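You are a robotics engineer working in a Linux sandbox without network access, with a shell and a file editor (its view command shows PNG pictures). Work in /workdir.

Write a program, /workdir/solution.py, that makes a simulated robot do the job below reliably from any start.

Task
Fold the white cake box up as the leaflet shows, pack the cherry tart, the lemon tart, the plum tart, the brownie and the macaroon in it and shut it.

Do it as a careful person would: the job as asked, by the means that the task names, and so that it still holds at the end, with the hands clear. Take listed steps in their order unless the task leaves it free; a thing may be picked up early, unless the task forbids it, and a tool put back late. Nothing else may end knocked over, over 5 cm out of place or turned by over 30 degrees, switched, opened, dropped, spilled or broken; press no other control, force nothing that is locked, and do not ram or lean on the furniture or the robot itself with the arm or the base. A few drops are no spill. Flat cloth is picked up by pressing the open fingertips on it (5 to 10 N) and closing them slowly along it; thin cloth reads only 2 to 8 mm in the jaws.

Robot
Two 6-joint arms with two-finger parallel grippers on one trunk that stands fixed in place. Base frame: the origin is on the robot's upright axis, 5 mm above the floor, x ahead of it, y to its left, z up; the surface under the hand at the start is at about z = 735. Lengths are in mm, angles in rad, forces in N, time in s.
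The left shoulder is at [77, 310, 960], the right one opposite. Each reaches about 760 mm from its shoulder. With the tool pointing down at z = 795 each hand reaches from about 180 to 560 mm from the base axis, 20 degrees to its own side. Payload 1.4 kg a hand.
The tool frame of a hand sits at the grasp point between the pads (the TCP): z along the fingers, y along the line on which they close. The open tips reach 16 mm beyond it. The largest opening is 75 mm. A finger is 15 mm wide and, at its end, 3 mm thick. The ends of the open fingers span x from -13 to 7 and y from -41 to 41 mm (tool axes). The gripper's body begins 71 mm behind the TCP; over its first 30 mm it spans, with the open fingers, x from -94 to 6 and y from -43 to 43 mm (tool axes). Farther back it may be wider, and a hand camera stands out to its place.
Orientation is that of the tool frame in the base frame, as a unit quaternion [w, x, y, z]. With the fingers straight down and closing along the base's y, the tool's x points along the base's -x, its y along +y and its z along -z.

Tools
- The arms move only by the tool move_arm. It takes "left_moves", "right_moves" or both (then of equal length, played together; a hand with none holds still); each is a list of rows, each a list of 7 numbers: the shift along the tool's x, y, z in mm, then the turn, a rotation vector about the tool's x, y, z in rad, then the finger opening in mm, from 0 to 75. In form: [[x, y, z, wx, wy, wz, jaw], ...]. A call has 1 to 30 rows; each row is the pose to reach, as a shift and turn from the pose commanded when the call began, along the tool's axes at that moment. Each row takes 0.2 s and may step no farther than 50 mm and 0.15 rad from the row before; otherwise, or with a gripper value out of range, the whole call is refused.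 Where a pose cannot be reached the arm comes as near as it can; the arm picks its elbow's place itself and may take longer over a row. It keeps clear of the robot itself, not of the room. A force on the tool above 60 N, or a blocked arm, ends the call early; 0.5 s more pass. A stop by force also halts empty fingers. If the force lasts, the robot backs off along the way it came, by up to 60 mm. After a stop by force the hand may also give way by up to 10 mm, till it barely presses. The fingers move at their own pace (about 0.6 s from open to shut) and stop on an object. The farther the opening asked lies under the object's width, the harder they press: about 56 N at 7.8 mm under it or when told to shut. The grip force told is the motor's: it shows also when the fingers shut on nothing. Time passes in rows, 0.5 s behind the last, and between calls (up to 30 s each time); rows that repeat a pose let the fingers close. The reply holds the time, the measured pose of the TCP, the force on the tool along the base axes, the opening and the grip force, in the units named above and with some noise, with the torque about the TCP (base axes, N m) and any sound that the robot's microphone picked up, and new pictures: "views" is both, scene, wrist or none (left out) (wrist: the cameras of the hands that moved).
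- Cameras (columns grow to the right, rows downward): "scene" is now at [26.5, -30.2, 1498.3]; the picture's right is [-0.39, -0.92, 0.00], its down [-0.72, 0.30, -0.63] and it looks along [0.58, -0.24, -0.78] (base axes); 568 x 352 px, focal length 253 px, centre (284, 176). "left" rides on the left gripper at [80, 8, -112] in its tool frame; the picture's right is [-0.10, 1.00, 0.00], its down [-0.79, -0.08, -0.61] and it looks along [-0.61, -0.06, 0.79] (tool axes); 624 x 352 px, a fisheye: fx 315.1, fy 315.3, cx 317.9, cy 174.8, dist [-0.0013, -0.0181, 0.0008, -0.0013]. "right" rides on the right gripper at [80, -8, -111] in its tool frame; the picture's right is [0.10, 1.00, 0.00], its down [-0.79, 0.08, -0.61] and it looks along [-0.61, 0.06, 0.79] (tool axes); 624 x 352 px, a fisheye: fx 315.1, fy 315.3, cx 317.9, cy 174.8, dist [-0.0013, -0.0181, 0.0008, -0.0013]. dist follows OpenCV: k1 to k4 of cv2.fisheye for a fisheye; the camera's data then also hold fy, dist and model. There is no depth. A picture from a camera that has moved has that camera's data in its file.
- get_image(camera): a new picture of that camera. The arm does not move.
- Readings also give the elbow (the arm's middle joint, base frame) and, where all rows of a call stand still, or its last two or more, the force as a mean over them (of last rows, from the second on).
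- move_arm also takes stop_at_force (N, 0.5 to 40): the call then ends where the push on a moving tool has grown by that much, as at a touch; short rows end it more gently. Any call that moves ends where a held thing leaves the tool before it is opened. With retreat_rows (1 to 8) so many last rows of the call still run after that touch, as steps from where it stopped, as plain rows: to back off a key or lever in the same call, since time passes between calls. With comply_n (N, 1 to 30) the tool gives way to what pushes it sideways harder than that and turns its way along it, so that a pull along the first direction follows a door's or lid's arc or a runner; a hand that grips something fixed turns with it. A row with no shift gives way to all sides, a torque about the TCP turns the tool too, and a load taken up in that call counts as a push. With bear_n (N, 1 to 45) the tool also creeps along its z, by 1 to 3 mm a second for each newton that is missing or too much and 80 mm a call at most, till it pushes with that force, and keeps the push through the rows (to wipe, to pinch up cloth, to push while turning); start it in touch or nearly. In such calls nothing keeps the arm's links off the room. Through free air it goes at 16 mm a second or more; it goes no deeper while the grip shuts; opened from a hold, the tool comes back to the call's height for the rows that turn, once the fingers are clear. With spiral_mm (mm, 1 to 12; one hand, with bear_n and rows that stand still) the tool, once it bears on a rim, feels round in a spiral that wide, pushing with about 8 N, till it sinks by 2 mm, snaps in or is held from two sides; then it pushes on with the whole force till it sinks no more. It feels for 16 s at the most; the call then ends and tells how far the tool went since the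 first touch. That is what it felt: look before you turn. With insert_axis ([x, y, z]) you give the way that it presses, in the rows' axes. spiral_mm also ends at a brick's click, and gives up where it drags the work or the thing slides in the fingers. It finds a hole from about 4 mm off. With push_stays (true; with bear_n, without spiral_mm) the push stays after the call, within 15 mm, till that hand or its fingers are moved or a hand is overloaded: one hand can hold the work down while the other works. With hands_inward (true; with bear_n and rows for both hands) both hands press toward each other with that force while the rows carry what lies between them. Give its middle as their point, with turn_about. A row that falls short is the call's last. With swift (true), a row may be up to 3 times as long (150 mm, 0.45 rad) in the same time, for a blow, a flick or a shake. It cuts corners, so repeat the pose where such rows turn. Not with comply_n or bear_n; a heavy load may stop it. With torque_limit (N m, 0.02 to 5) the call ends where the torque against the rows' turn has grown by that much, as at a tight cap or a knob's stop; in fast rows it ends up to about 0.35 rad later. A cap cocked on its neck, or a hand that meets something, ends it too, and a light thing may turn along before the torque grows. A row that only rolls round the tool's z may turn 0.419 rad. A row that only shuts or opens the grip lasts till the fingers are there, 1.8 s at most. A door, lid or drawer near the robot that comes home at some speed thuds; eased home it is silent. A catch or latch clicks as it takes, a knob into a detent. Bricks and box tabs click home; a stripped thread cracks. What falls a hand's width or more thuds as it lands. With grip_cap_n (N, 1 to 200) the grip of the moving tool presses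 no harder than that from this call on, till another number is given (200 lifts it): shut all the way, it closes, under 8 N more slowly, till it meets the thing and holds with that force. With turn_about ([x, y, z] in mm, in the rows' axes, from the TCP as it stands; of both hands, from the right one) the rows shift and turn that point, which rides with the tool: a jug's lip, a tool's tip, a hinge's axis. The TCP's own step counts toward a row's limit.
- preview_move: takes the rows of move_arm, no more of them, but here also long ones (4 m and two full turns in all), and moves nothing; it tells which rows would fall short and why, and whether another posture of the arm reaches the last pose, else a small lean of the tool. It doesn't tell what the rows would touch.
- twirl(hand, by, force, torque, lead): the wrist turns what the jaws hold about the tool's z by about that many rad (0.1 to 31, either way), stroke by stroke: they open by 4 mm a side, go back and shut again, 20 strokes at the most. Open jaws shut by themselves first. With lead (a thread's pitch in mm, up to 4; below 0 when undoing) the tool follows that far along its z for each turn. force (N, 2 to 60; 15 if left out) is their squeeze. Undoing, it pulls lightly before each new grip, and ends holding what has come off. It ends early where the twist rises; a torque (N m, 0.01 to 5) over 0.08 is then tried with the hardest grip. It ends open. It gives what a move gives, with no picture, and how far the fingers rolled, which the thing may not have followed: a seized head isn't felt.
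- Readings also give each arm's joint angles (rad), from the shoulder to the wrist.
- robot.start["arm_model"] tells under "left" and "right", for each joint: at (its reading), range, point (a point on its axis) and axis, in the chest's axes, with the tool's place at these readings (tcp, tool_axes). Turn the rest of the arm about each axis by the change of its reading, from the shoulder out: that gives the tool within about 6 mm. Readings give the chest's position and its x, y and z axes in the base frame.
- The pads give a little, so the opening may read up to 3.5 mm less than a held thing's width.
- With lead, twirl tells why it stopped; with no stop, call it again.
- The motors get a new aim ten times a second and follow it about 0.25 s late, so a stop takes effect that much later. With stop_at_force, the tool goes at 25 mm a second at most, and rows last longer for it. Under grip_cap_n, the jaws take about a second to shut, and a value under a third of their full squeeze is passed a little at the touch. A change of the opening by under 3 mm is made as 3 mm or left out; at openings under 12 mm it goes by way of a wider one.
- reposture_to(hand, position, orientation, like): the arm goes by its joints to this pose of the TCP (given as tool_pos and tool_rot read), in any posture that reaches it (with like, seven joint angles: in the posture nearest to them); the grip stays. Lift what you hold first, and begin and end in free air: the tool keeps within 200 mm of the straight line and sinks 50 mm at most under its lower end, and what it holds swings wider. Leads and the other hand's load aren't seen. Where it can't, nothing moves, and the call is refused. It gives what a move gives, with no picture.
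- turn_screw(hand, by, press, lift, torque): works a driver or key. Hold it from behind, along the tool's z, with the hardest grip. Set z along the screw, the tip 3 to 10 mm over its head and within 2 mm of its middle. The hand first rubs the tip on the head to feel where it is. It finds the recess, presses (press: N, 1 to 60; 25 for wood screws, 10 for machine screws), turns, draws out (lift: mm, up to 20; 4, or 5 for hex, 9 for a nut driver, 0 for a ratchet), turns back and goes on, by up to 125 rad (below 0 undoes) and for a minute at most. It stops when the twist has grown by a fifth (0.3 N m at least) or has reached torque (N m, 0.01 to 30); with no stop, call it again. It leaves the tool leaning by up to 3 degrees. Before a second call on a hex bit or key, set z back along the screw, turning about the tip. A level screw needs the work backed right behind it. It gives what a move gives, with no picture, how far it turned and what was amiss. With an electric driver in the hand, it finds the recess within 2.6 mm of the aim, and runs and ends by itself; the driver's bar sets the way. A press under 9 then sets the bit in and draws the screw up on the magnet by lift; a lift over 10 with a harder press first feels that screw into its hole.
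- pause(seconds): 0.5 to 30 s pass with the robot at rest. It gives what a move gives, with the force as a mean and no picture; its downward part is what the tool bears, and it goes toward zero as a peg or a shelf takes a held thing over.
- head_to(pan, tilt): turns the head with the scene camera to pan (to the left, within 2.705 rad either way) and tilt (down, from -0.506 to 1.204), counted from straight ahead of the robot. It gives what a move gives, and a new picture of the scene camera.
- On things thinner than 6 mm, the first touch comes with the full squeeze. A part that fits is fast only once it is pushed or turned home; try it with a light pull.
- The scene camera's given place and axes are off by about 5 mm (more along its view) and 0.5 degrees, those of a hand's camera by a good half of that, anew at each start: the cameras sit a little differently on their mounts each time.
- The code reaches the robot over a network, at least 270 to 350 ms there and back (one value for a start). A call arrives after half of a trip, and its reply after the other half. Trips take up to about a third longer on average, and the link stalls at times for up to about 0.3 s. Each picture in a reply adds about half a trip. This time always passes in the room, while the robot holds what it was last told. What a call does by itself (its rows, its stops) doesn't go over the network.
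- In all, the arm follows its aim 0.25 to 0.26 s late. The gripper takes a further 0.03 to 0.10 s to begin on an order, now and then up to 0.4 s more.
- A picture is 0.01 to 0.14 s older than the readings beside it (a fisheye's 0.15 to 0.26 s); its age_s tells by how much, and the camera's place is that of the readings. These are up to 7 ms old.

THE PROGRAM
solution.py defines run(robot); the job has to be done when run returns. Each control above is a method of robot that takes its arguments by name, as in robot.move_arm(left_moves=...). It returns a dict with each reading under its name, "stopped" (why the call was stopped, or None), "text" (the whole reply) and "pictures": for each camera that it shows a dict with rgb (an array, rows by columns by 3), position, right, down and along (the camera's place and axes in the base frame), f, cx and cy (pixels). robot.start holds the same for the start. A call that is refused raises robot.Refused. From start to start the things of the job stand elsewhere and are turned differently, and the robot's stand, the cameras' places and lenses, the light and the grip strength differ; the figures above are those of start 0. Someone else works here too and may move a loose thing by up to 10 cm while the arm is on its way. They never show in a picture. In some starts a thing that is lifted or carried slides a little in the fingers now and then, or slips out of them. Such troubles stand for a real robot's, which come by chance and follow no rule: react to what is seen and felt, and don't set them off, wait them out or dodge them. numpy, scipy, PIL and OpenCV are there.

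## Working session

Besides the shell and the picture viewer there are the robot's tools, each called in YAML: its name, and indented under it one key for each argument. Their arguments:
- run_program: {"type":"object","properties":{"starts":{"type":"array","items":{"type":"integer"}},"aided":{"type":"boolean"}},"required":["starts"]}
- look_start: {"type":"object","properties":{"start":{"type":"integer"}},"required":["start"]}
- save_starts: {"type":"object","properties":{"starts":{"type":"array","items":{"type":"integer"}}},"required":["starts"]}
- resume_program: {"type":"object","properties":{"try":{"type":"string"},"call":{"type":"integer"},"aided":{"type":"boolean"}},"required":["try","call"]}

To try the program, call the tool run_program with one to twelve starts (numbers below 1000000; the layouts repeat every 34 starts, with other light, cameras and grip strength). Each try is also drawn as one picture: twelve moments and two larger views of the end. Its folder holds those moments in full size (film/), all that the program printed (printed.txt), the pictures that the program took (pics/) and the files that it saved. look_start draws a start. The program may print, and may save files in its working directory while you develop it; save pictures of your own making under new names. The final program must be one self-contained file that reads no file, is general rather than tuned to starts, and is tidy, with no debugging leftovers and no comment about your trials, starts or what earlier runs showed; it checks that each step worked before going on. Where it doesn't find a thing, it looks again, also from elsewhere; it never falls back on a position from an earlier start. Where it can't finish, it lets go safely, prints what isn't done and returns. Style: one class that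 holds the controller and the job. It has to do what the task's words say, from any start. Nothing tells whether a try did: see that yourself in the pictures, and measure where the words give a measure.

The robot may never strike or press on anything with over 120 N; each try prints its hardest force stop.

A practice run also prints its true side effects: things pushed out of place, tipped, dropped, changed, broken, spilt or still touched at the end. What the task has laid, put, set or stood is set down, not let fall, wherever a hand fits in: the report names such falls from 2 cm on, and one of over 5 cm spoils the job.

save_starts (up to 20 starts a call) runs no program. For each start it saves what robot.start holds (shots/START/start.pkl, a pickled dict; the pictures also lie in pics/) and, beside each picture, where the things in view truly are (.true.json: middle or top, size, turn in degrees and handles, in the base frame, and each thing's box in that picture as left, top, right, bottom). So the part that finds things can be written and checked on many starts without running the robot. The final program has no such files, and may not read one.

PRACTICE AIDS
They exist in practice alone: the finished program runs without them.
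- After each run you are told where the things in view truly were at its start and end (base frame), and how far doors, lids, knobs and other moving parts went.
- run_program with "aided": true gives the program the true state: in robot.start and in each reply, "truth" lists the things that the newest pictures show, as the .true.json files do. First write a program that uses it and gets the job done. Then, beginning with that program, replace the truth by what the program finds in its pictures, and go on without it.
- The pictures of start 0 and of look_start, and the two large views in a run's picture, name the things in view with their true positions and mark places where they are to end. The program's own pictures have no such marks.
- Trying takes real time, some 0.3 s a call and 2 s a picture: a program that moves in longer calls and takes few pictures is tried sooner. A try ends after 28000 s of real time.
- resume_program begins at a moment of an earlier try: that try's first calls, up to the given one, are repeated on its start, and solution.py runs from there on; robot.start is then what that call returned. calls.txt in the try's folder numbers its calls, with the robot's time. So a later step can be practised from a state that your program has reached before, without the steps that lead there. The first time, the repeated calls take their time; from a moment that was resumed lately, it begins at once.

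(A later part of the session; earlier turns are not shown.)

```bash
cd /workdir; dev/nt.sh 123_19 | cut -c1-170
```

```text
 27 FOLD THE OTHER SIDE UP (sideL r+1/50/0) room 26 cpu 0
 35 level -3.0 P30 9,9,10,9,-7
 36 bend sideL plan 29 lift 63 17.5
 37 see 0.69 sideL=1 moved [-67.2 17.9 0.4] 
 38 see 0.69 
 45 level -2.3 P30 9,10,10,9,10,-9
 46 bend sideL plan 30 lift 53 24.3
 47 see 0.70 sideL=10 moved [-11.3 4.3 -1.2] 
 48 bend sideL plan 66 jaw 39 w 58 g 12.2
 49 see 0.69 sideL=26 moved [-8.9 1. -0.2] 
 50 bend sideL plan 90 jaw 39 w 41 g 8.0
 51 see 0.67 sideL=40 moved [-24. 10.5 0.1] 
 52 see 0.70 
 54 bend sideL plan 163 jaw 13 w 23 g 12.2
 55 see 0.62 sideL=77 moved [-8. 3.2 -0.3] 
 57 bend sideL plan 163 jaw 13 w 23 g 12.7
 58 see 0.63 sideL=81 moved [-7.1 1.8 -0.1] 
 58 END t 223 cpu 11
```

```bash
cd /workdir; python3 - <<'P'
p='dev/p4_fold.py'; s=open(p).read()
s=s.replace("ways.append(at(tilt, jaw, press=PRESS)._replace(jaw=float(np.clip(pinch, last_jaw * through, 75))))",
"way = at(tilt, jaw, press=PRESS, share=-.25 * self.slippery)\n            ways.append(way._replace(jaw=float(np.clip(pinch, last_jaw * through, 75))))")
s=s.replace("""            misses = (misses + 1) * (self.angle(name) < before + 2)
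""","""            misses = (misses + 1) * (self.angle(name) < before + 2)
            if self.juts_out():
                break
""")
s=s.replace("[:2]) > 22","[:2]) > 20")
open(p,'w').write(s)
p='dev/p5_plan.py'; s=open(p).read()
s=s.replace("""    def slide_path(self, target):""","""    def juts_out(self):
        \"\"\"Whether the box has slid too far over the table's edge.\"\"\"
        return self.footing(self.x[None, PLACE])[1][0] < -45

    def slide_path(self, target):""")
s=s.replace("        if room < ENOUGH:\n            if self.slide_grip","        if room < ENOUGH or self.juts_out():\n            if self.slide_grip")
s=s.replace("self.best_place(steps, -35)","self.best_place(steps, -30)")
open(p,'w').write(s)
p='dev/dbg.py'; s=open(p).read()
s=s.replace("""    def level_on(s,h""","""    def unbend(s,h,*a):
        d=np.linalg.norm(gap(s.tool(h),s.goal[h].pose)[:2]); d>15 and s.say(f'  drift {d:.0f}'); return super().unbend(h,*a)
    def level_on(s,h""")
open(p,'w').write(s)
P
dev/mk.sh; cat > /tmp/t.py <<'P'
import sys,time; sys.path.insert(0,'/workdir/dev')
from ov import *
for run in runs('120*'):
    L=load(run); out=[]
    for i,(nm,r,e) in enumerate(L):
        if e and e.get('tag','').endswith('unbend') and not L[i-1][2]['tag'].endswith('unbend'):
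            s,r,e=at(L,e['n']-1); h='left' if 'left_moves' in e['args'] else 'right'
            out.append(round(np.linalg.norm(S.gap(s.tool(h),s.goal[h].pose)[:2])))
    s,_,_=at(L,8); print(run,s.footing(s.x[None,S.PLACE])[1],*out)
P
python3 /tmp/t.py; cat dev/fk.sh; W=330 dev/fk.sh 23 3 14 19
```

```text
120_start19 [81.5] 6 2 17 5 67 66 69
120_start23 [97.4] 9 10 3 4 10 10 7 7 7 2 2 3 5 3 4 3 6 2 3 8 1 10 5 1 2
120_start27 [51.4] 13 14 10 4 13 9 8 8 9 10 4 3 4 3 4 4 13 6 6 6 6 12 7 4
120_start29 [106.5] 10 14 5 14 14 4 5 8 3 4 8 4 4 6 6 3 4 3 1 4 11 3 11 6 3 8 6 5
120_start30 [105.1] 13 5 8 5 7 6 5 3 5 4 5 3 4 3 3 11 8 4 6 10 7 9 3
120_start31 [35.8] 5 2 4 3 4 11 13 10 11 7 2 3 2 3 1 2 2 3 13 5 7 9 6 8 5 14 3
#!/bin/bash
# compact fake runs, two at a time
cd /workdir; export OMP_NUM_THREADS=1 OPENBLAS_NUM_THREADS=1
printf '%s\n' "$@" | xargs -P2 -I{} sh -c 'python3 dev/fake.py {} > /tmp/fk_{}.txt 2>&1'
for n in "$@"; do echo "== $n: $(grep -E 'SLIDE|EXC|FAIL|END|Error|DRAG' /tmp/fk_$n.txt | sed 's/  */ /g' | tr '\n' ';' | cut -c1-${W:-420})"; done
== 23:  23 SLIDE [ 482.3 -277. 166. ] -> [ 430. -200. 177.]; 78 SLIDE [ 430. -200. 177.] -> [ 460. -300. 201.];119 SLIDE [ 460. -300. 201.] -> [ 475. -200. 177.];174 FAIL a flap springs back too far ['fold_flap:1197'];193 FAIL a flap springs back too far ['fold_flap:1197'];212 FAIL a flap springs back too far ['fold_flap:1197'];231 FAI
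== 3:  63 SLIDE [ 355.2 -300.5 202.2] -> [ 385. -275. 185.];110 SLIDE [ 385. -275. 185.] -> [ 400. -275. 145.];132 SLIDE [ 400.4 -275.9 148.6] -> [ 385. -150. 209.];173 FAIL a flap springs back too far ['fold_flap:1197'];192 FAIL a flap springs back too far ['fold_flap:1197'];211 FAIL a flap springs back too far ['fold_flap:1197'];230
== 14:  43 SLIDE [ 393.3 -280.4 165.6] -> [ 400. -225. 169.]; 77 SLIDE [ 400. -225. 169.] -> [ 340. -225. 185.];115 SLIDE [ 340. -225. 185.] -> [ 400. -225. 153.];135 SLIDE [ 400. -225. 153.] -> [ 355. -250. 185.];176 FAIL a flap springs back too far ['fold_flap:1197'];195 FAIL a flap springs back too far ['fold_flap:1197'];214 FAIL a 
== 19:  43 SLIDE [ 480.9 -250.1 157.9] -> [ 415. -175. 193.];158 FAIL a flap springs back too far ['fold_flap:1197'];177 FAIL a flap springs back too far ['fold_flap:1197'];196 FAIL a flap springs back too far ['fold_flap:1197'];215 FAIL a flap springs back too far ['fold_flap:1197'];216 END t 805 cpu 40;
```

```bash
cd /workdir; sed -i 's/min(reached, 145)/min(reached, 150)/; s/\[:2\]) > 20$/[:2]) > 16/' dev/p4_fold.py; grep -n '> 16' dev/p4_fold.py; dev/mk.sh; W=600 dev/fk.sh 23 3 14 19 | sed 's/SLIDE \[[^]]*\] ->//g'
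```

```text
157:        self.slippery |= np.linalg.norm(gap(self.tool(hand), self.goal[hand].pose)[:2]) > 16
== 23:  23  [ 415. -275. 185.];113  [ 475. -200. 177.];156  [ 430. -125. 177.];202  [ 445. -150. 201.];219  [ 445. -125. 185.];284 END t 978 cpu 61;
== 3:  63  [ 400. -225. 185.];110  [ 400. -275. 145.];132  [ 385. -150. 209.];218  [ 415. -125. 177.];282 END t 949 cpu 65;
== 14:  74  [ 340. -225. 185.];112  [ 400. -225. 153.];132  [ 355. -250. 185.];218  [ 400. -125. 185.];280 END t 944 cpu 59;
== 19:  43  [ 415. -175. 193.];200  [ 415. -100. 185.];261 END t 901 cpu 46;
```

run_program:
  starts: [19,3,14,16,9,32]
  aided: true

```text
start 19: the program ran to its end; ended at 806 s after 171 calls; force stops 0; side effects: none; picture: runs/124_start19/film.png
truly, at the start (base frame, mm): white cake box middle [480.0, -255.0, 745.0], turned 159.0 degrees; cherry tart middle [415.0, 105.0, 767.0], turned -130.0 degrees; white cake box inside top [479.0, -257.0, 747.0], turned 159.0 degrees; lemon tart middle [467.0, 166.0, 767.0], turned -93.0 degrees; plum tart middle [520.0, 226.0, 767.0], turned -56.0 degrees; brownie middle [495.0, 84.0, 768.0], turned -122.0 degrees; macaroon middle [554.0, 152.0, 768.0], turned -130.0 degrees; white cake box right front ear middle [410.0, -111.0, 745.0], turned to 0.0 degrees (shut 90.0, open 0.0); white cake box right side middle [371.0, -213.0, 745.0], turned to 0.0 degrees (shut 90.0, open 0.0); cooling board middle [496.0, 142.0, 750.0], turned -40.0 degrees; white cake box right back ear middle [332.0, -312.0, 745.0], turned to 0.0 degrees (shut 90.0, open 0.0); white cake box front wall middle [519.0, -155.0, 745.0], turned to -0.0 degrees (shut 90.0, open 0.0); white cake box wall top middle [528.0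, -133.0, 745.0], turned to -0.0 degrees (shut 90.0, open 0.0); white cake box inner wall middle [536.0, -111.0, 745.0], turned to 0.0 degrees (shut 90.0, open 0.0); white cake box back wall middle [441.0, -355.0, 745.0], turned to -0.0 degrees (shut 90.0, open 0.0); white cake box right lid wing middle [303.0, -414.0, 745.0], turned to 0.0 degrees (shut 90.0, open 0.0)
truly, at the end (base frame, mm): white cake box middle [384.0, 346.0, 759.0], turned -170.0 degrees; white cake box inside top [384.0, 345.0, 761.0], turned -170.0 degrees; plum tart middle [520.0, 228.0, 767.0], turned -56.0 degrees; brownie middle [496.0, 85.0, 768.0], turned -122.0 degrees; macaroon middle [555.0, 153.0, 768.0], turned -130.0 degrees; white cake box wall top middle [367.0, 432.0, 791.0], turned to 81.2 degrees (shut 90.0, open 0.0); white cake box inner wall middle [369.0, 427.0, 772.0], turned to 97.6 degrees (shut 90.0, open 0.0); white cake box right side middle [287.0, 331.0, 775.0], turned to 88.4 degrees (shut 90.0, open 0.0); white cake box right back ear middle [324.0, 253.0, 786.0], turned to 87.3 degrees (shut 90.0, open 0.0); white cake box left side middle [478.0, 366.0, 785.0], turned to 88.4 degrees (shut 90.0, open 0.0); white cake box back wall middle [402.0, 241.0, 771.0], turned to -0.8 degrees (shut 90.0, open 0.0); white cake box left back ear middle [469.0, 279.0, 794.0], turned to 87.3 degrees (shut 90.0, open 0.0); white cake box right lid wing middle [314.0, 120.0, 774.0], turned to 0.0 degrees (shut 90.0, open 0.0); white cake box lid middle [420.0, 141.0, 779.0], turned to -1.4 degrees (shut 90.0, open 0.0)
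truly, parts that move: white cake box right front ear turns from 90 (shut) to 0 (open) degrees: 0 at the start, -16.9 to 143.3 on the way, 89.5 at the end; white cake box right side turns from 90 (shut) to 0 (open) degrees: 0 at the start, 0 to 142 on the way, 88.4 at the end; white cake box right back ear turns from 90 (shut) to 0 (open) degrees: 0 at the start, -16.9 to 170.9 on the way, 87.3 at the end; white cake box front wall turns from 90 (shut) to 0 (open) degrees: -0 at the start, -0.5 to 90 on the way, 89.3 at the end; white cake box wall top turns from 90 (shut) to 0 (open) degrees: -0 at the start, -0.1 to 122 on the way, 81.2 at the end; white cake box inner wall turns from 90 (shut) to 0 (open) degrees: 0 at the start, -1.2 to 107.9 on the way, 97.6 at the end; white cake box back wall turns from 90 (shut) to 0 (open) degrees: -0 at the start, -1.2 to 0.2 on the way, -0.8 at the end; white cake box right lid wing turns from 90 (shut) to 0 (open) degrees: 0 at the start, 0 to 0 on the way, 0 at the end
Not done: roll the inner wall over and lock its tabs, fold the right wing in, fold the left wing in, fold the flap in, fold the back wall up, bring the box to where it can be shut, pack the cherry tart, pack the lemon tart, pack the plum tart, pack the brownie, pack the macaroon, shut the lid.

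start 3: the program ran to its end; ended at 755 s after 163 calls; force stops 0; side effects: none; picture: runs/124_start3/film.png
truly, at the start (base frame, mm): white cake box middle [359.0, -301.0, 733.0], turned -158.0 degrees; cherry tart middle [356.0, 164.0, 754.0], turned 152.0 degrees; white cake box inside top [360.0, -302.0, 734.0], turned -158.0 degrees; lemon tart middle [426.0, 126.0, 754.0], turned -171.0 degrees; plum tart middle [496.0, 88.0, 754.0], turned -134.0 degrees; brownie middle [352.0, 82.0, 755.0], turned 160.0 degrees; macaroon middle [431.0, 39.0, 756.0], turned 152.0 degrees; cooling board middle [409.0, 94.0, 737.0], turned -118.0 degrees; white cake box inner wall middle [301.0, -158.0, 733.0], turned to 0.0 degrees (shut 90.0, open 0.0); white cake box wall top middle [310.0, -179.0, 733.0], turned to 0.0 degrees (shut 90.0, open 0.0); white cake box front wall middle [319.0, -202.0, 733.0], turned to -0.1 degrees (shut 90.0, open 0.0); white cake box right front ear middle [210.0, -244.0, 733.0], turned to -0.0 degrees (shut 90.0, open 0.0); white cake box left front ear middle [426.0, -156.0, 733.0], turned to -0.0 degrees (shut 90.0, open 0.0); white cake box right side middle [251.0, -345.0, 733.0], turned to -0.0 degrees (shut 90.0, open 0.0); white cake box left side middle [468.0, -257.0, 733.0], turned to -0.0 degrees (shut 90.0, open 0.0); white cake box back wall middle [400.0, -400.0, 733.0], turned to -0.0 degrees (shut 90.0, open 0.0)
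truly, at the end (base frame, mm): white cake box middle [536.0, 88.0, 766.0], turned 162.0 degrees; cherry tart middle [356.0, 164.0, 754.0], turned 152.0 degrees; white cake box inside top [535.0, 86.0, 767.0], turned 162.0 degrees; lemon tart middle [426.0, 126.0, 754.0], turned -171.0 degrees; brownie middle [352.0, 82.0, 755.0], turned 160.0 degrees; macaroon middle [392.0, 52.0, 756.0], turned 140.0 degrees; white cake box lid flap middle [440.0, -202.0, 741.0], turned to 0.5 degrees (shut 90.0, open 0.0)
truly, parts that move: white cake box inner wall turns from 90 (shut) to 0 (open) degrees: 0 at the start, -1.1 to 108.1 on the way, 106 at the end; white cake box wall top turns from 90 (shut) to 0 (open) degrees: 0 at the start, -0.1 to 121 on the way, 74.3 at the end; white cake box front wall turns from 90 (shut) to 0 (open) degrees: -0.1 at the start, -0.3 to 91.4 on the way, 89.7 at the end; white cake box right front ear turns from 90 (shut) to 0 (open) degrees: -0 at the start, -13.5 to 148.1 on the way, 89.5 at the end; white cake box left front ear turns from 90 (shut) to 0 (open) degrees: -0 at the start, -14.7 to 151.9 on the way, 89.5 at the end; white cake box right side turns from 90 (shut) to 0 (open) degrees: -0 at the start, -0 to 140.9 on the way, 88.4 at the end; white cake box left side turns from 90 (shut) to 0 (open) degrees: -0 at the start, -0 to 141.3 on the way, 88.4 at the end; white cake box back wall turns from 90 (shut) to 0 (open) degrees: -0 at the start, -1.2 to 0.6 on the way, -0.9 at the end
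Not done: roll the inner wall over and lock its tabs, fold the right wing in, fold the left wing in, fold the flap in, fold the back wall up, bring the box to where it can be shut, pack the cherry tart, pack the lemon tart, pack the plum tart, pack the brownie, pack the macaroon, shut the lid.

start 14: the program ran to its end; ended at 1157 s after 269 calls; force stops 0; side effects: none; picture: runs/124_start14/film.png
truly, at the start (base frame, mm): white cake box middle [394.0, -280.0, 737.0], turned 165.0 degrees; cherry tart middle [428.0, 33.0, 758.0], turned -72.0 degrees; white cake box inside top [394.0, -282.0, 739.0], turned 165.0 degrees; lemon tart middle [405.0, 109.0, 758.0], turned -35.0 degrees; plum tart middle [381.0, 186.0, 758.0], turned 2.0 degrees; brownie middle [489.0, 89.0, 759.0], turned -64.0 degrees; macaroon middle [462.0, 175.0, 760.0], turned -72.0 degrees; white cake box right front ear middle [309.0, -145.0, 737.0], turned to -0.0 degrees (shut 90.0, open 0.0); white cake box right side middle [281.0, -250.0, 737.0], turned to -0.0 degrees (shut 90.0, open 0.0); white cake box front wall middle [422.0, -177.0, 737.0], turned to -0.1 degrees (shut 90.0, open 0.0); cooling board middle [440.0, 121.0, 741.0], turned 18.0 degrees; white cake box wall top middle [428.0, -154.0, 737.0], turned to 0.0 degrees (shut 90.0, open 0.0); white cake box inner wall middle [434.0, -131.0, 737.0], turned to 0.0 degrees (shut 90.0, open 0.0); white cake box right back ear middle [254.0, -353.0, 737.0], turned to 0.0 degrees (shut 90.0, open 0.0); white cake box back wall middle [366.0, -384.0, 737.0], turned to -0.0 degrees (shut 90.0, open 0.0); white cake box left front ear middle [535.0, -206.0, 737.0], turned to -0.0 degrees (shut 90.0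, open 0.0)
truly, at the end (base frame, mm): white cake box middle [423.0, -118.0, 737.0], turned -179.0 degrees; white cake box inside top [424.0, -120.0, 738.0], turned -179.0 degrees; white cake box right back ear middle [351.0, -203.0, 757.0], turned to 89.3 degrees (shut 90.0, open 0.0); white cake box back wall middle [425.0, -206.0, 758.0], turned to 87.1 degrees (shut 90.0, open 0.0); white cake box right lid wing middle [332.0, -124.0, 759.0], turned to 92.7 degrees (shut 90.0, open 0.0); white cake box right side middle [327.0, -120.0, 758.0], turned to 89.9 degrees (shut 90.0, open 0.0); white cake box lid middle [424.0, -125.0, 775.0], turned to 95.2 degrees (shut 90.0, open 0.0); box leaflet middle [649.0, -320.0, 868.0], turned -96.0 degrees
truly, parts that move: white cake box right front ear turns from 90 (shut) to 0 (open) degrees: -0 at the start, -18.8 to 145.6 on the way, 89.5 at the end; white cake box right side turns from 90 (shut) to 0 (open) degrees: -0 at the start, -0 to 142.7 on the way, 89.9 at the end; white cake box front wall turns from 90 (shut) to 0 (open) degrees: -0.1 at the start, -0.1 to 90.6 on the way, 89.3 at the end; white cake box wall top turns from 90 (shut) to 0 (open) degrees: 0 at the start, -0.1 to 122.4 on the way, 88.6 at the end; white cake box inner wall turns from 90 (shut) to 0 (open) degrees: 0 at the start, -1 to 107.5 on the way, 90.5 at the end; white cake box right back ear turns from 90 (shut) to 0 (open) degrees: 0 at the start, -18.7 to 172 on the way, 89.3 at the end; white cake box back wall turns from 90 (shut) to 0 (open) degrees: -0 at the start, -1.1 to 91 on the way, 87.1 at the end; white cake box left front ear turns from 90 (shut) to 0 (open) degrees: -0 at the start, -10.9 to 152.6 on the way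, 89.5 at the end
The box is folded, packed and shut.

start 16: the program ran to its end; ended at 1232 s after 293 calls; force stops 1, the hardest at 60 N; side effects: none; picture: runs/124_start16/film.png
truly, at the start (base frame, mm): white cake box middle [495.0, -22.0, 750.0], turned -178.0 degrees; cherry tart middle [531.0, 290.0, 771.0], turned -25.0 degrees; white cake box inside top [495.0, -24.0, 751.0], turned -178.0 degrees; lemon tart middle [460.0, 325.0, 771.0], turned 12.0 degrees; plum tart middle [388.0, 360.0, 771.0], turned 49.0 degrees; brownie middle [532.0, 373.0, 772.0], turned -17.0 degrees; macaroon middle [451.0, 412.0, 773.0], turned -25.0 degrees; white cake box right front ear middle [374.0, 82.0, 750.0], turned to 0.0 degrees (shut 90.0, open 0.0); white cake box right side middle [378.0, -26.0, 750.0], turned to 0.0 degrees (shut 90.0, open 0.0); white cake box right back ear middle [382.0, -133.0, 750.0], turned to 0.0 degrees (shut 90.0, open 0.0); white cake box front wall middle [491.0, 85.0, 750.0], turned to -0.0 degrees (shut 90.0, open 0.0); white cake box wall top middle [490.0, 109.0, 750.0], turned to -0.0 degrees (shut 90.0, open 0.0); white cake box inner wall middle [489.0, 132.0, 750.0], turned to 0.0 degrees (shut 90.0, open 0.0); white cake box back wall middle [498.0, -129.0, 750.0], turned to -0.0 degrees (shut 90.0, open 0.0); white cake box right lid wing middle [395.0, -238.0, 750.0], turned to 0.0 degrees (shut 90.0, open 0.0); white cake box left front ear middle [608.0, 91.0, 750.0], turned to 0.0 degrees (shut 90.0, open 0.0)
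truly, at the end (base frame, mm): white cake box middle [441.0, -56.0, 750.0], turned -172.0 degrees; white cake box inside top [442.0, -57.0, 751.0], turned -172.0 degrees; cooling board middle [475.0, 358.0, 754.0], turned 65.0 degrees; white cake box right back ear middle [380.0, -148.0, 771.0], turned to 89.3 degrees (shut 90.0, open 0.0); white cake box back wall middle [453.0, -142.0, 771.0], turned to 87.5 degrees (shut 90.0, open 0.0)
truly, parts that move: white cake box right front ear turns from 90 (shut) to 0 (open) degrees: 0 at the start, -17.3 to 149.6 on the way, 89.5 at the end; white cake box right side turns from 90 (shut) to 0 (open) degrees: 0 at the start, 0 to 142.3 on the way, 89.5 at the end; white cake box right back ear turns from 90 (shut) to 0 (open) degrees: 0 at the start, -17.3 to 168.8 on the way, 89.3 at the end; white cake box front wall turns from 90 (shut) to 0 (open) degrees: -0 at the start, -0.1 to 91.4 on the way, 89.4 at the end; white cake box wall top turns from 90 (shut) to 0 (open) degrees: -0 at the start, -0 to 120.8 on the way, 80.9 at the end; white cake box inner wall turns from 90 (shut) to 0 (open) degrees: 0 at the start, -1.1 to 105.7 on the way, 98.2 at the end; white cake box back wall turns from 90 (shut) to 0 (open) degrees: -0 at the start, -1 to 90.6 on the way, 87.5 at the end; white cake box right lid wing turns from 90 (shut) to 0 (open) degrees: 0 at the start, 0 to 165.7 on the way, 90.2 at the end
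The box is folded, packed and shut.

start 9: the program ran to its end; ended at 234 s after 58 calls; force stops 0; side effects: none; picture: runs/124_start9/film.png
truly, at the start (base frame, mm): white cake box middle [487.0, -250.0, 750.0], turned 11.0 degrees; cherry tart middle [608.0, 114.0, 771.0], turned -7.0 degrees; white cake box inside top [487.0, -248.0, 752.0], turned 11.0 degrees; lemon tart middle [529.0, 125.0, 771.0], turned 30.0 degrees; plum tart middle [450.0, 135.0, 771.0], turned 67.0 degrees; brownie middle [582.0, 193.0, 773.0], turned 1.0 degrees; macaroon middle [493.0, 204.0, 773.0], turned -7.0 degrees; white cake box left back ear middle [352.0, -168.0, 750.0], turned to 0.0 degrees (shut 90.0, open 0.0); white cake box left lid wing middle [341.0, -62.0, 750.0], turned to 0.0 degrees (shut 90.0, open 0.0); white cake box left side middle [372.0, -272.0, 750.0], turned to -0.0 degrees (shut 90.0, open 0.0); white cake box back wall middle [467.0, -145.0, 750.0], turned to -0.0 degrees (shut 90.0, open 0.0); white cake box lid middle [447.0, -44.0, 750.0], turned to 0.0 degrees (shut 90.0, open 0.0); white cake box lid flap middle [428.0, 51.0, 750.0], turned to 0.1 degrees (shut 90.0, open 0.0); white cake box left front ear middle [393.0, -379.0, 750.0], turned to -0.0 degrees (shut 90.0, open 0.0); white cake box right lid wing middle [552.0, -21.0, 750.0], turned to 0.0 degrees (shut 90.0, open 0.0); white cake box right back ear middle [581.0, -123.0, 750.0], turned to 0.0 degrees (shut 90.0, open 0.0)
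truly, at the end (base frame, mm): white cake box middle [487.0, -273.0, 750.0], turned 167.0 degrees; cherry tart middle [608.0, 114.0, 771.0], turned -7.0 degrees; white cake box inside top [486.0, -274.0, 752.0], turned 167.0 degrees; lemon tart middle [529.0, 125.0, 771.0], turned 30.0 degrees; plum tart middle [450.0, 135.0, 771.0], turned 67.0 degrees; brownie middle [582.0, 193.0, 773.0], turned 1.0 degrees; macaroon middle [493.0, 204.0, 773.0], turned -7.0 degrees; white cake box right lid wing middle [333.0, -455.0, 750.0], turned to 0.1 degrees (shut 90.0, open 0.0); white cake box right back ear middle [348.0, -350.0, 750.0], turned to 0.4 degrees (shut 90.0, open 0.0); white cake box lid flap middle [416.0, -572.0, 750.0], turned to 0.1 degrees (shut 90.0, open 0.0); white cake box lid middle [439.0, -476.0, 750.0], turned to 0.0 degrees (shut 90.0, open 0.0); white cake box back wall middle [462.0, -377.0, 750.0], turned to -0.0 degrees (shut 90.0, open 0.0); white cake box right side middle [372.0, -246.0, 750.0], turned to 0.1 degrees (shut 90.0, open 0.0); white cake box left lid wing middle [543.0, -504.0, 750.0], turned to 0.0 degrees (shut 90.0, open 0.0); white cake box left back ear middle [561.0, -400.0, 770.0], turned to -2.9 degrees (shut 90.0, open 0.0)
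truly, parts that move: white cake box left back ear turns from 90 (shut) to 0 (open) degrees: 0 at the start, -18 to 0.1 on the way, -2.9 at the end; white cake box left lid wing turns from 90 (shut) to 0 (open) degrees: 0 at the start, 0 to 0 on the way, 0 at the end; white cake box left side turns from 90 (shut) to 0 (open) degrees: -0 at the start, -0 to 144.3 on the way, 79.6 at the end; white cake box back wall turns from 90 (shut) to 0 (open) degrees: -0 at the start, -0 to -0 on the way, -0 at the end; white cake box lid turns from 90 (shut) to 0 (open) degrees: 0 at the start, 0 to 0 on the way, 0 at the end; white cake box lid flap turns from 90 (shut) to 0 (open) degrees: 0.1 at the start, 0.1 to 0.1 on the way, 0.1 at the end; white cake box left front ear turns from 90 (shut) to 0 (open) degrees: -0 at the start, -17.9 to 0.1 on the way, -2.7 at the end; white cake box right lid wing turns from 90 (shut) to 0 (open) degrees: 0 at the start, 0 to 0.1 on the way, 0.1 at the end
Not done: fold the other side up, fold the right back ear in, fold the left back ear in, fold the right front ear in, fold the left front ear in, crease the top of the front wall, fold the front wall up, roll the inner wall over and lock its tabs, fold the right wing in, fold the left wing in, fold the flap in, fold the back wall up, bring the box to where it can be shut, pack the cherry tart, pack the lemon tart, pack the plum tart, pack the brownie, pack the macaroon, shut the lid.

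start 32: the program ran to its end; ended at 1170 s after 279 calls; force stops 0; side effects: none; picture: runs/124_start32/film.png
truly, at the start (base frame, mm): white cake box middle [437.0, -156.0, 745.0], turned -154.0 degrees; cherry tart middle [516.0, 118.0, 767.0], turned 8.0 degrees; white cake box inside top [438.0, -157.0, 747.0], turned -154.0 degrees; lemon tart middle [436.0, 108.0, 767.0], turned 45.0 degrees; plum tart middle [357.0, 97.0, 767.0], turned 82.0 degrees; brownie middle [471.0, 187.0, 768.0], turned 16.0 degrees; macaroon middle [381.0, 176.0, 768.0], turned 8.0 degrees; cooling board middle [431.0, 144.0, 750.0], turned 98.0 degrees; white cake box right front ear middle [284.0, -110.0, 745.0], turned to 0.0 degrees (shut 90.0, open 0.0); white cake box inner wall middle [368.0, -17.0, 745.0], turned to 0.0 degrees (shut 90.0, open 0.0); white cake box wall top middle [379.0, -38.0, 745.0], turned to -0.0 degrees (shut 90.0, open 0.0); white cake box front wall middle [389.0, -59.0, 745.0], turned to -0.0 degrees (shut 90.0, open 0.0); white cake box right side middle [332.0, -208.0, 745.0], turned to 0.0 degrees (shut 90.0, open 0.0); white cake box left front ear middle [493.0, -6.0, 745.0], turned to 0.0 degrees (shut 90.0, open 0.0); white cake box right back ear middle [380.0, -303.0, 745.0], turned to 0.0 degrees (shut 90.0, open 0.0); white cake box left side middle [542.0, -103.0, 745.0], turned to 0.0 degrees (shut 90.0, open 0.0)
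truly, at the end (base frame, mm): white cake box middle [409.0, -81.0, 745.0], turned -176.0 degrees; white cake box inside top [409.0, -83.0, 747.0], turned -176.0 degrees; white cake box right back ear middle [343.0, -170.0, 766.0], turned to 89.4 degrees (shut 90.0, open 0.0); white cake box back wall middle [416.0, -168.0, 766.0], turned to 88.3 degrees (shut 90.0, open 0.0)
truly, parts that move: white cake box right front ear turns from 90 (shut) to 0 (open) degrees: 0 at the start, -6.4 to 152.2 on the way, 89.5 at the end; white cake box inner wall turns from 90 (shut) to 0 (open) degrees: 0 at the start, -1.1 to 108.4 on the way, 90.7 at the end; white cake box wall top turns from 90 (shut) to 0 (open) degrees: -0 at the start, -0 to 123.5 on the way, 88.4 at the end; white cake box front wall turns from 90 (shut) to 0 (open) degrees: -0 at the start, -0.1 to 91.8 on the way, 89.3 at the end; white cake box right side turns from 90 (shut) to 0 (open) degrees: 0 at the start, 0 to 137.3 on the way, 89.4 at the end; white cake box left front ear turns from 90 (shut) to 0 (open) degrees: 0 at the start, -12.3 to 147.6 on the way, 89.5 at the end; white cake box right back ear turns from 90 (shut) to 0 (open) degrees: 0 at the start, -6.4 to 167.7 on the way, 89.4 at the end; white cake box left side turns from 90 (shut) to 0 (open) degrees: 0 at the start, 0 to 142.2 on the way, 89.5 at the end
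The box is folded, packed and shut.
```

```bash
cd /workdir; dev/sm.sh 124; python3 dev/fl.py 124
```

```text
== 124_start14: slides 6
134 !! heard: click, click squeeze_home
269 END t 1157 cpu 141
The box is folded, packed and shut.
== 124_start16: slides 7
 7 FAIL there is no place at which the arms reach the box ['make_room:2085', 'make_room:1627', 'drag:2089', 'drag:1565']
129 !! stopped in row 14 (left hand): the force on the tool passed its limit at 60 level_inner_wall
129 FAIL a move ended early (stopped in row 14 (left hand): the force on the tool passed its limit at 60 N (the reading ['double_wall:1407', 'roll_down:1340', 'level_inne
148 !! heard: click, click squeeze_home
263 FAIL the macaroon slipped out of the jaws ['pack:1828']
293 END t 1231 cpu 125
The box is folded, packed and shut.
== 124_start19: slides 2
144 FAIL the tabs did not click home ['double_wall:1412']
160 FAIL the box does not look as it should ['double_wall:1408', 'squeeze_home:1378', 'see:2071', 'see:885']
161 !! heard: click, click park
166 FAIL the box is not seen as it should be ['look_again:1994']
171 FAIL the box is not seen as it should be ['look_again:1994']
171 END t 806 cpu 135
Not done: roll the inner wall over and lock its tabs, fold the right wing in, fold the left wing in,
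== 124_start3: slides 2
140 FAIL the box does not look as it should ['double_wall:1408', 'squeeze_home:1378', 'see:2071', 'see:885']
141 !! heard: click, click park
149 FAIL the box is not seen as it should be ['look_again:1994']
156 FAIL the box is not seen as it should be ['look_again:1994']
163 FAIL the box is not seen as it should be ['look_again:1994']
163 END t 755 cpu 129
Not done: roll the inner wall over and lock its tabs, fold the right wing in, fold the left wing in,
== 124_start32: slides 4
126 !! heard: click, click squeeze_home
279 END t 1169 cpu 149
The box is folded, packed and shut.
== 124_start9: slides 2
 9 !! right hand out of reach, approached as far as the arm can: row 13 (row 13: the arm would meet the other arm; short by 20.0 mm and 0.017 rad) hover
 9 FAIL a move ended early (out of reach) ['make_room:2085', 'make_room:1627', 'drag:2089', 'drag:1584', 'hover:1051', 'travel:598', 'move:467']
 45 FAIL the box cannot be slid to where the arms reach it ['make_room:2085', 'make_room:1629', 'slide:2087', 'slide:1549']
 49 FAIL there is no place at which the arms reach the box ['make_room:2085', 'make_room:1627', 'drag:2089', 'drag:1565']
 53 FAIL there is no place at which the arms reach the box ['make_room:2085', 'make_room:1627', 'drag:2089', 'drag:1565']
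 57 FAIL there is no place at which the arms reach the box ['make_room:2085', 'make_room:1627', 'drag:2089', 'drag:1565']
 58 END t 234 cpu 41
Not done: fold the other side up, fold the right back ear in, fold the left back ear in, fold the ri
t14
sideR 7 r+1/25/0) (-3.7 P24 11:1)w61g18>11>29>47>77>81
sideL 28 r+1/25/0) (-2.3 8:-9)w61g18>10>32>77
top 88 r+1/0/0 (-3.0 P24 9:1)w59g9>14>21>28>29>32>43>66
front 111 r+1/0/0>13>21>36
front 121 l+1/-45/24)>90
wingR 141 r-1/0/0 (-3.7 12:4)w61g19>17>44>94
wingL 160 r+1/25/0 (-2.3 8:-12)w60g18>16>42>95
flap 176 r-1/0/0 (-2.3 9:-0)w63g18>16>61
t16
sideR 12 l-1/50/22) (-2.3 9:-0)w62g24>3 (-1.6 9:-9)w60g21>8>35>80
sideL 43 r-1/50/22) (-4.4 11:4)w63g16>9>31>75>82
top 97 r+1/0/22 (-3.0 P24 10:1)w59g9>14>19>27>35>67
front 116 r+1/0/12>12>25>37
front 124 l+1/45/0)>48>47
front 137 l+1/45/0)>92
wingR 156 r-1/25/22 (-3.0 10:4)w62g16>17>46>94
wingL 176 r+1/0/0 (-2.3 12:-11)w63g16>15>40>94
flap 192 r-1/0/0 (-3.7 10:0)w63g17>15>57
t19
sideR 8 r+1/0/0) (-3.7 10:2)w61g16>10>31>76>82
sideL 26 r+1/25/0) (-3.0 9:-1)w63g17>0 (-3.0 10:-0)w50g11>10>28>42>76>80
top 100 r+1/0/0 (-1.6 P24 7:-7)w60g10>13>20>28>35>67
front 121 r+1/0/0>13>28
front 130 l+1/-45/24)>48>51>48
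rt3
sideL 8 r+1/0/0) (-1.6 10:-12)w64g20>8>29>75>81
sideR 32 r-1/0/0) (-3.0 10:-9)w63g19>11>30>46>77
top 88 r+1/0/0 (-2.3 P24 9:-0)w60g9>15>24>30>35>66
front 108 r+1/0/0>12>20>38
t32
sideR 7 r-1/0/0) (-3.0 10:0)w57g17>9>27>49>77
sideL 30 r+1/0/0) (-3.0 13:5)w59g16>10>24>33>77
top 82 r+1/0/0 (-2.3 P24 12:-1)w61g8>14>19>25>36>68
front 102 r+1/0/0>15>22>42
front 113 l+1/-45/24)>91
wingR 132 r+1/0/0 (-3.0 10:-5)w59g17>10>34>93
wingL 146 r-1/0/0 (-2.3 13:-11)w40g0>3 (-2.3 13:-9)w38g0>3 (-2.3 14:-8)w38g0>7 (-3.0 14:-9)w58g11>9>36>93
flap 188 r-1/0/0 (-3.0 11:4)w57g11>18>61
rt9
sideL 17 r-1/-50/22) (-2.3 9:-2)w54g21>8>31>79>78>80>80>78>78>80
```

```bash
cd /workdir; dev/nt.sh 124_19 128 161 | cut -c1-150; echo; dev/nt.sh 124_3 118 141 | cut -c1-150; echo; dev/nt.sh 124_16 124 156 | cut -c1-150
```

```text
130 ROLL THE INNER WALL OVER AND LOCK ITS TABS (r+1/50/12 l+1/-45/24) room 13 cpu 28
131 see 0.84 moved [3.6 0.4 -0.2] 
133 bend front plan 84 jaw 52 w 54 g 0.1
134 see 0.91 top=68 moved [-3.7 0.9 -0.6] 
135 [[-43, 38], [1, -5]] -45 F [3. 6. 20.] w 58.9 g 0.0 [89, 87, 4, 99, 102, 88, 88] [474.0, -194.0, 745.0] 0 tab -38.5/42.9
136 [[-44, 39], [0, -4]] -45 F [1. 4. 18.] w 59.0 g 0.1 [78, 96, 5, 89, 89, 89, 89] [471.0, -203.0, 745.0] 0 tab -46.5/43.3
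137 [[-25, -2], [0, -10]] -19 F [0. 8. 30.] w 24.2 g 9.4 [88, 98, 58, 90, 90, 90, 90] [467.0, -199.0, 745.0] 0 tab -63.3/4.1
138 [[-30, 10], [-6, 1]] -20 F [0. 2. 9.] w 23.8 g 7.9 [88, 98, 59, 90, 90, 90, 90] [467.0, -200.0, 745.0] 0 tab -63.4/4.1
140 [[-13, 15], [-1, 15]] -3 F [5. -4. -0.] w 9.9 g 51.2 [90, 71, 107, 90, 90, 89, 89] [472.0, -195.0, 746.0] 1 tab -78.1/3.4
141 [[-11, 13], [0, 13]] -1 F [-2. 1. 7.] w 8.6 g 42.6 [90, 72, 108, 90, 90, 88, 88] [472.0, -194.0, 748.0] 1 tab -80.2/3.1
142 [[-10, 14], [1, 14]] 1 F [-2. 3. 3.] w 8.6 g 42.8 [90, 72, 108, 90, 90, 88, 88] [474.0, -191.0, 746.0] 0 tab -80.2/3.1
143 [[-9, 12], [2, 13]] 1 F [-1. 2. 10.] w 8.6 g 42.5 [90, 72, 108, 90, 90, 88, 88] [475.0, -191.0, 746.0] 0 tab -80.2/3.0
144 see 0.82 front=48 inner=26 moved [1.1 5.9 -0.9] ERR fearR 90/84 ERR fearL 90/84
144 [[-49, 69], [29, 69]] 1 F [8. -7. 0.] w 75.0 g 0.0 [51, 59, 58, 84, 84, 86, 86] [474.0, -184.0, 746.0] 0 tab -68.9/48.0
144 FAIL the tabs did not click home ['double_wall:1412']
146 see 0.92 front=51 inner=24 
147 see 0.83 front=48 inner=31 ERR fearR 92/84
147 ROLL THE INNER WALL OVER AND LOCK ITS TABS (r+1/50/12 l+1/-45/24) room 13 cpu 1
148 see 0.91 ERR fearR 92/84
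150 bend front plan 84 jaw 59 w 60 g 0.0
151 see 0.79 top=88 
152 [[-38, 38], [7, -3]] -41 F [1. 10. 25.] w 58.6 g 0.0 [84, 58, 56, 88, '-', 84, 84] [472.0, -183.0, 745.0] 0 tab -46.1/34.0
153 [[-38, 38], [7, -3]] -41 F [-0. 11. 23.] w 58.7 g 0.0 [76, 56, 56, 87, '-', 84, 84] [469.0, -188.0, 746.0] 0 tab -50.5/40.4
154 [[-13, -4], [11, -10]] -16 F [6. 1. 33.] w 21.6 g 5.0 [88, 82, 82, 89, '-', 88, 88] [464.0, -182.0, 745.0] 0 tab -68.7/3.9
155 [[-17, 8], [6, 1]] -17 F [-3. 5. 13.] w 21.3 g 2.7 [88, 83, 82, 89, '-', 88, 88] [465.0, -182.0, 746.0] 0 tab -68.7/3.9
157 [[-7, 8], [4, 8]] -1 F [-1. 1. -2.] w 8.6 g 58.0 [90, 73, 107, 90, '-', 88, 88] [473.0, -181.0, 748.0] 1 tab -80.2/3.0
158 [[-7, 7], [5, 7]] 1 F [6. -5. 2.] w 9.4 g 6.2 [90, 73, 107, 90, '-', 88, 88] [475.0, -181.0, 746.0] 0 tab -80.1/3.0
159 [[-7, 5], [4, 6]] 1 F [1. -1. 7.] w 9.4 g 6.1 [90, 74, 106, 90, '-', 88, 88] [474.0, -181.0, 745.0] 0 tab -80.1/2.9
160 FAIL the box does not look as it should ['double_wall:1408', 'squeeze_home:1378', 'see:2071', 'see:885']
161 !! heard: click, click park

118 see 0.71 moved [6.8 7.5 1.4] ERR front 36/26
118 grip (sideR r+1/0/0) 13 of 13
119 see 0.75 ERR front 35/26
122 see 0.76 moved [6.2 6.7 1.3] ERR front 33/26
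122 grip (sideR r+1/0/0) 13 of 13
123 see 0.74 ERR front 33/26
126 see 0.75 moved [5.5 5.7 1.1] ERR front 31/26
126 ROLL THE INNER WALL OVER AND LOCK ITS TABS (r+1/50/12 l+1/-45/24) room 11 cpu 30
129 bend front plan 84 jaw 52 w 53 g 0.1
130 see 0.73 top=65 ERR fearL 93/87
131 [[-43, 37], [2, -6]] -42 F [3. 8. 20.] w 59.8 g 1.3 [91, 79, 11, 116, 110, 87, 87] [460.0, -245.0, 733.0] 0 tab -37.1/42.6
132 [[-43, 36], [2, -6]] -42 F [2. 7. 20.] w 59.2 g 0.1 [91, 82, 10, 116, 110, 88, 88] [460.0, -245.0, 733.0] 0 tab -37.2/41.6
133 [[-21, -8], [3, -16]] -17 F [1. 3. 31.] w 23.5 g 4.1 [88, 96, 61, 90, 90, 90, 90] [460.0, -244.0, 733.0] 0 tab -63.9/4.0
134 [[-23, 7], [1, -1]] -18 F [-2. 4. 11.] w 23.5 g 4.5 [88, 96, 61, 90, 90, 90, 90] [460.0, -244.0, 733.0] 0 tab -63.8/4.0
136 [[-7, 9], [5, 9]] -1 F [3. -4. -1.] w 9.9 g 53.1 [90, 70, 108, 90, 90, 88, 88] [459.0, -243.0, 734.0] 0 tab -78.7/3.4
137 [[-6, 5], [5, 5]] 1 F [-3. 4. 4.] w 8.5 g 48.1 [91, 72, 108, 90, 90, 88, 88] [459.0, -242.0, 733.0] 0 tab -80.2/3.0
138 [[-6, 5], [6, 5]] 2 F [-3. 4. 4.] w 9.5 g 5.5 [90, 74, 107, 90, 90, 88, 88] [459.0, -241.0, 733.0] 0 tab -80.2/2.9
139 [[-5, 3], [7, 3]] 2 F [-2. 1. 8.] w 9.5 g 5.2 [90, 74, 106, 90, 90, 88, 88] [459.0, -241.0, 733.0] 0 tab -80.2/2.9
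140 FAIL the box does not look as it should ['double_wall:1408', 'squeeze_home:1378', 'see:2071', 'see:885']
141 !! heard: click, click park

124 see 0.82 front=37 
124 ROLL THE INNER WALL OVER AND LOCK ITS TABS (r+1/-50/22 l+1/45/0) room 14 cpu 1
127 bend front plan 84 jaw 55 w 55 g 0.1
128 see 0.86 top=65 ERR fearL 93/88
129 !! stopped in row 14 (left hand): the force on the tool passed its limit at 60 level_inner_wall
129 FAIL a move ended early (stopped in row 14 (left hand): the force on the tool passed its limit at 60 N (the reading ['double_wall:1407', 'roll_dow
136 see 0.83 front=48 inner=4 moved [0.5 -19.1 -2.4] 
137 see 0.79 front=47 inner=2 ERR fearR 97/80
137 ROLL THE INNER WALL OVER AND LOCK ITS TABS (r+1/-50/22 l+1/45/0) room 16 cpu 1
138 see 0.81 ERR fearR 98/80
140 bend front plan 84 jaw 59 w 61 g 0.0
141 see 0.87 top=64 ERR fearL 93/88
142 [[-41, 42], [2, -2]] -46 F [-2. 6. 17.] w 59.8 g 0.0 [91, 80, 8, 114, 109, 87, 87] [452.0, -90.0, 750.0] 0 tab -37.1/44.5
143 [[-41, 42], [2, -2]] -45 F [-4. 7. 19.] w 59.5 g 0.0 [85, 88, 6, 105, 100, 88, 88] [453.0, -95.0, 750.0] 0 tab -41.5/43.9
144 [[-24, 2], [0, -6]] -19 F [-1. 7. 32.] w 22.8 g 10.1 [88, 93, 66, 89, 89, 89, 90] [453.0, -95.0, 750.0] 0 tab -64.8/4.0
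145 [[-26, 13], [-3, 4]] -19 F [-5. 5. 12.] w 22.6 g 9.4 [88, 93, 66, 89, 89, 89, 89] [453.0, -95.0, 750.0] 0 tab -64.8/4.0
147 [[-7, 13], [4, 12]] -2 F [0. -1. -1.] w 8.9 g 57.9 [90, 75, 106, 90, 90, 89, 89] [444.0, -88.0, 757.0] 0 tab -80.2/2.8
148 !! heard: click, click squeeze_home
148 [[-7, 7], [5, 7]] 1 F [-2. 3. 2.] w 9.4 g 6.0 [90, 80, 101, 90, 90, 88, 88] [441.0, -87.0, 751.0] 1 tab -80.2/2.2
149 see 0.94 front=92 inner=101 moved [-5.8 3.6 -0.7] 
149 [[-43, 67], [35, 68]] 1 F [-1. -0. -1.] w 74.9 g 0.0 [89, 80, 99, 90, 90, 88, 88] [441.0, -88.0, 750.0] 0 tab -79.0/2.2
150 see 0.84 ERR top 89/80
151 [[-6, 80], [-6, 80]] -12 F [-2. 2. -2.] w 74.9 g 0.1 [89, 80, 98, 90, 90, 88, 88] [441.0, -88.0, 750.0] 0 tab -79.0/2.2
151 SLIDE [444.3 -101.9 183.8] -> [460. -175. 201.]
151 grip (sideR r+1/0/0) 15 of 15
156 FOLD THE RIGHT WING IN r-1/25/22 room 9 cpu 4
```

```bash
cd /workdir; rm -f /tmp/*.png; python3 dev/ov.py 3 1 124_19:L:144 124_19:SL:160 124_3:SL:140 120_23:L:170; for r in runs/1[12]*; do grep -q 'tab -' $r/notes.txt && echo "$r: $(grep -E 'tab -(7[5-9]|8)|click' $r/notes.txt | sed -E 's/^ *[0-9]+ \[\[(-?[0-9]+), (-?[0-9]+)\], [^]]*\]\] (-?[0-9]+) F \[[^]]* (-?[0-9]+)\.\] w ([0-9.]+) g ([0-9]+)\.[0-9] \[[0-9]+, ([0-9]+),.*tab (.*)/z\2 F\4 w\5 g\6 t\7 \8;/; s/.*heard: (click(, click)?).*/\1;/' | tr '\n' ' ' | cut -c1-330)"; done
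```

```text
runs/120_start23: z9 F-1 w8.5 g54 t70 -80.3/3.4; z8 F3 w9.4 g5 t71 -80.2/3.3; z6 F10 w9.4 g5 t71 -80.1/3.2; z68 F-1 w75.0 g0 t80 -79.0/2.3; click, click; z79 F-3 w75.0 g0 t84 -79.0/1.8; 
runs/120_start27: z11 F-0 w8.6 g41 t72 -80.2/3.1; click, click; z8 F1 w9.5 g4 t80 -80.2/2.2; z66 F-1 w75.1 g0 t81 -78.9/2.2; z77 F-3 w74.9 g0 t90 -79.0/1.1; 
runs/120_start29: z13 F0 w8.5 g42 t71 -80.2/3.3; z7 F2 w8.6 g41 t71 -80.3/3.1; z5 F9 w8.6 g41 t72 -80.2/3.0; click, click; z68 F1 w74.5 g0 t82 -78.9/2.1; z77 F-2 w75.0 g0 t90 -79.0/1.1; 
runs/120_start30: z7 F0 w8.6 g53 t73 -80.2/3.0; z6 F2 w9.5 g5 t75 -80.2/2.8; z4 F9 w9.5 g5 t76 -80.1/2.7; click, click; z64 F-2 w74.7 g0 t81 -78.9/2.2; z77 F-1 w74.7 g0 t86 -79.0/1.6; 
runs/120_start31: z8 F-2 w8.7 g49 t73 -80.2/3.0; click, click; z5 F1 w9.4 g5 t80 -80.2/2.2; z66 F-2 w75.0 g0 t81 -79.0/2.2; z77 F-3 w75.0 g0 t88 -79.0/1.4; 
runs/124_start14: z9 F-0 w8.8 g43 t73 -80.2/3.0; z6 F1 w9.4 g5 t76 -80.1/2.7; z5 F10 w9.4 g5 t79 -80.1/2.3; click, click; z69 F-1 w75.0 g0 t81 -78.9/2.1; z77 F-3 w74.5 g0 t88 -79.0/1.3; 
runs/124_start16: z13 F-1 w8.9 g57 t75 -80.2/2.8; click, click; z7 F2 w9.4 g6 t80 -80.2/2.2; z67 F-1 w74.9 g0 t80 -79.0/2.2; z80 F-2 w74.9 g0 t80 -79.0/2.2; 
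runs/124_start19: z15 F-0 w9.9 g51 t71 -78.1/3.4; z13 F7 w8.6 g42 t72 -80.2/3.1; z14 F3 w8.6 g42 t72 -80.2/3.1; z12 F10 w8.6 g42 t72 -80.2/3.0; 144 FAIL the tabs did not click home ['double_wall:1412'] z8 F-2 w8.6 g58 t73 -80.2/3.0; z7 F2 w9.4 g6 t73 -80.1/3.0; z5 F7 w9.4 g6 t74 -80.1/2.9; click, click; 
runs/124_start3: z9 F-1 w9.9 g53 t70 -78.7/3.4; z5 F4 w8.5 g48 t72 -80.2/3.0; z5 F4 w9.5 g5 t74 -80.2/2.9; z3 F8 w9.5 g5 t74 -80.2/2.9; click, click; 
runs/124_start32: z7 F1 w8.6 g48 t72 -80.3/3.1; click, click; z6 F4 w9.6 g6 t80 -80.2/2.2; z51 F-0 w74.6 g0 t80 -78.9/2.3; z76 F-1 w74.9 g0 t88 -79.0/1.3; 
```

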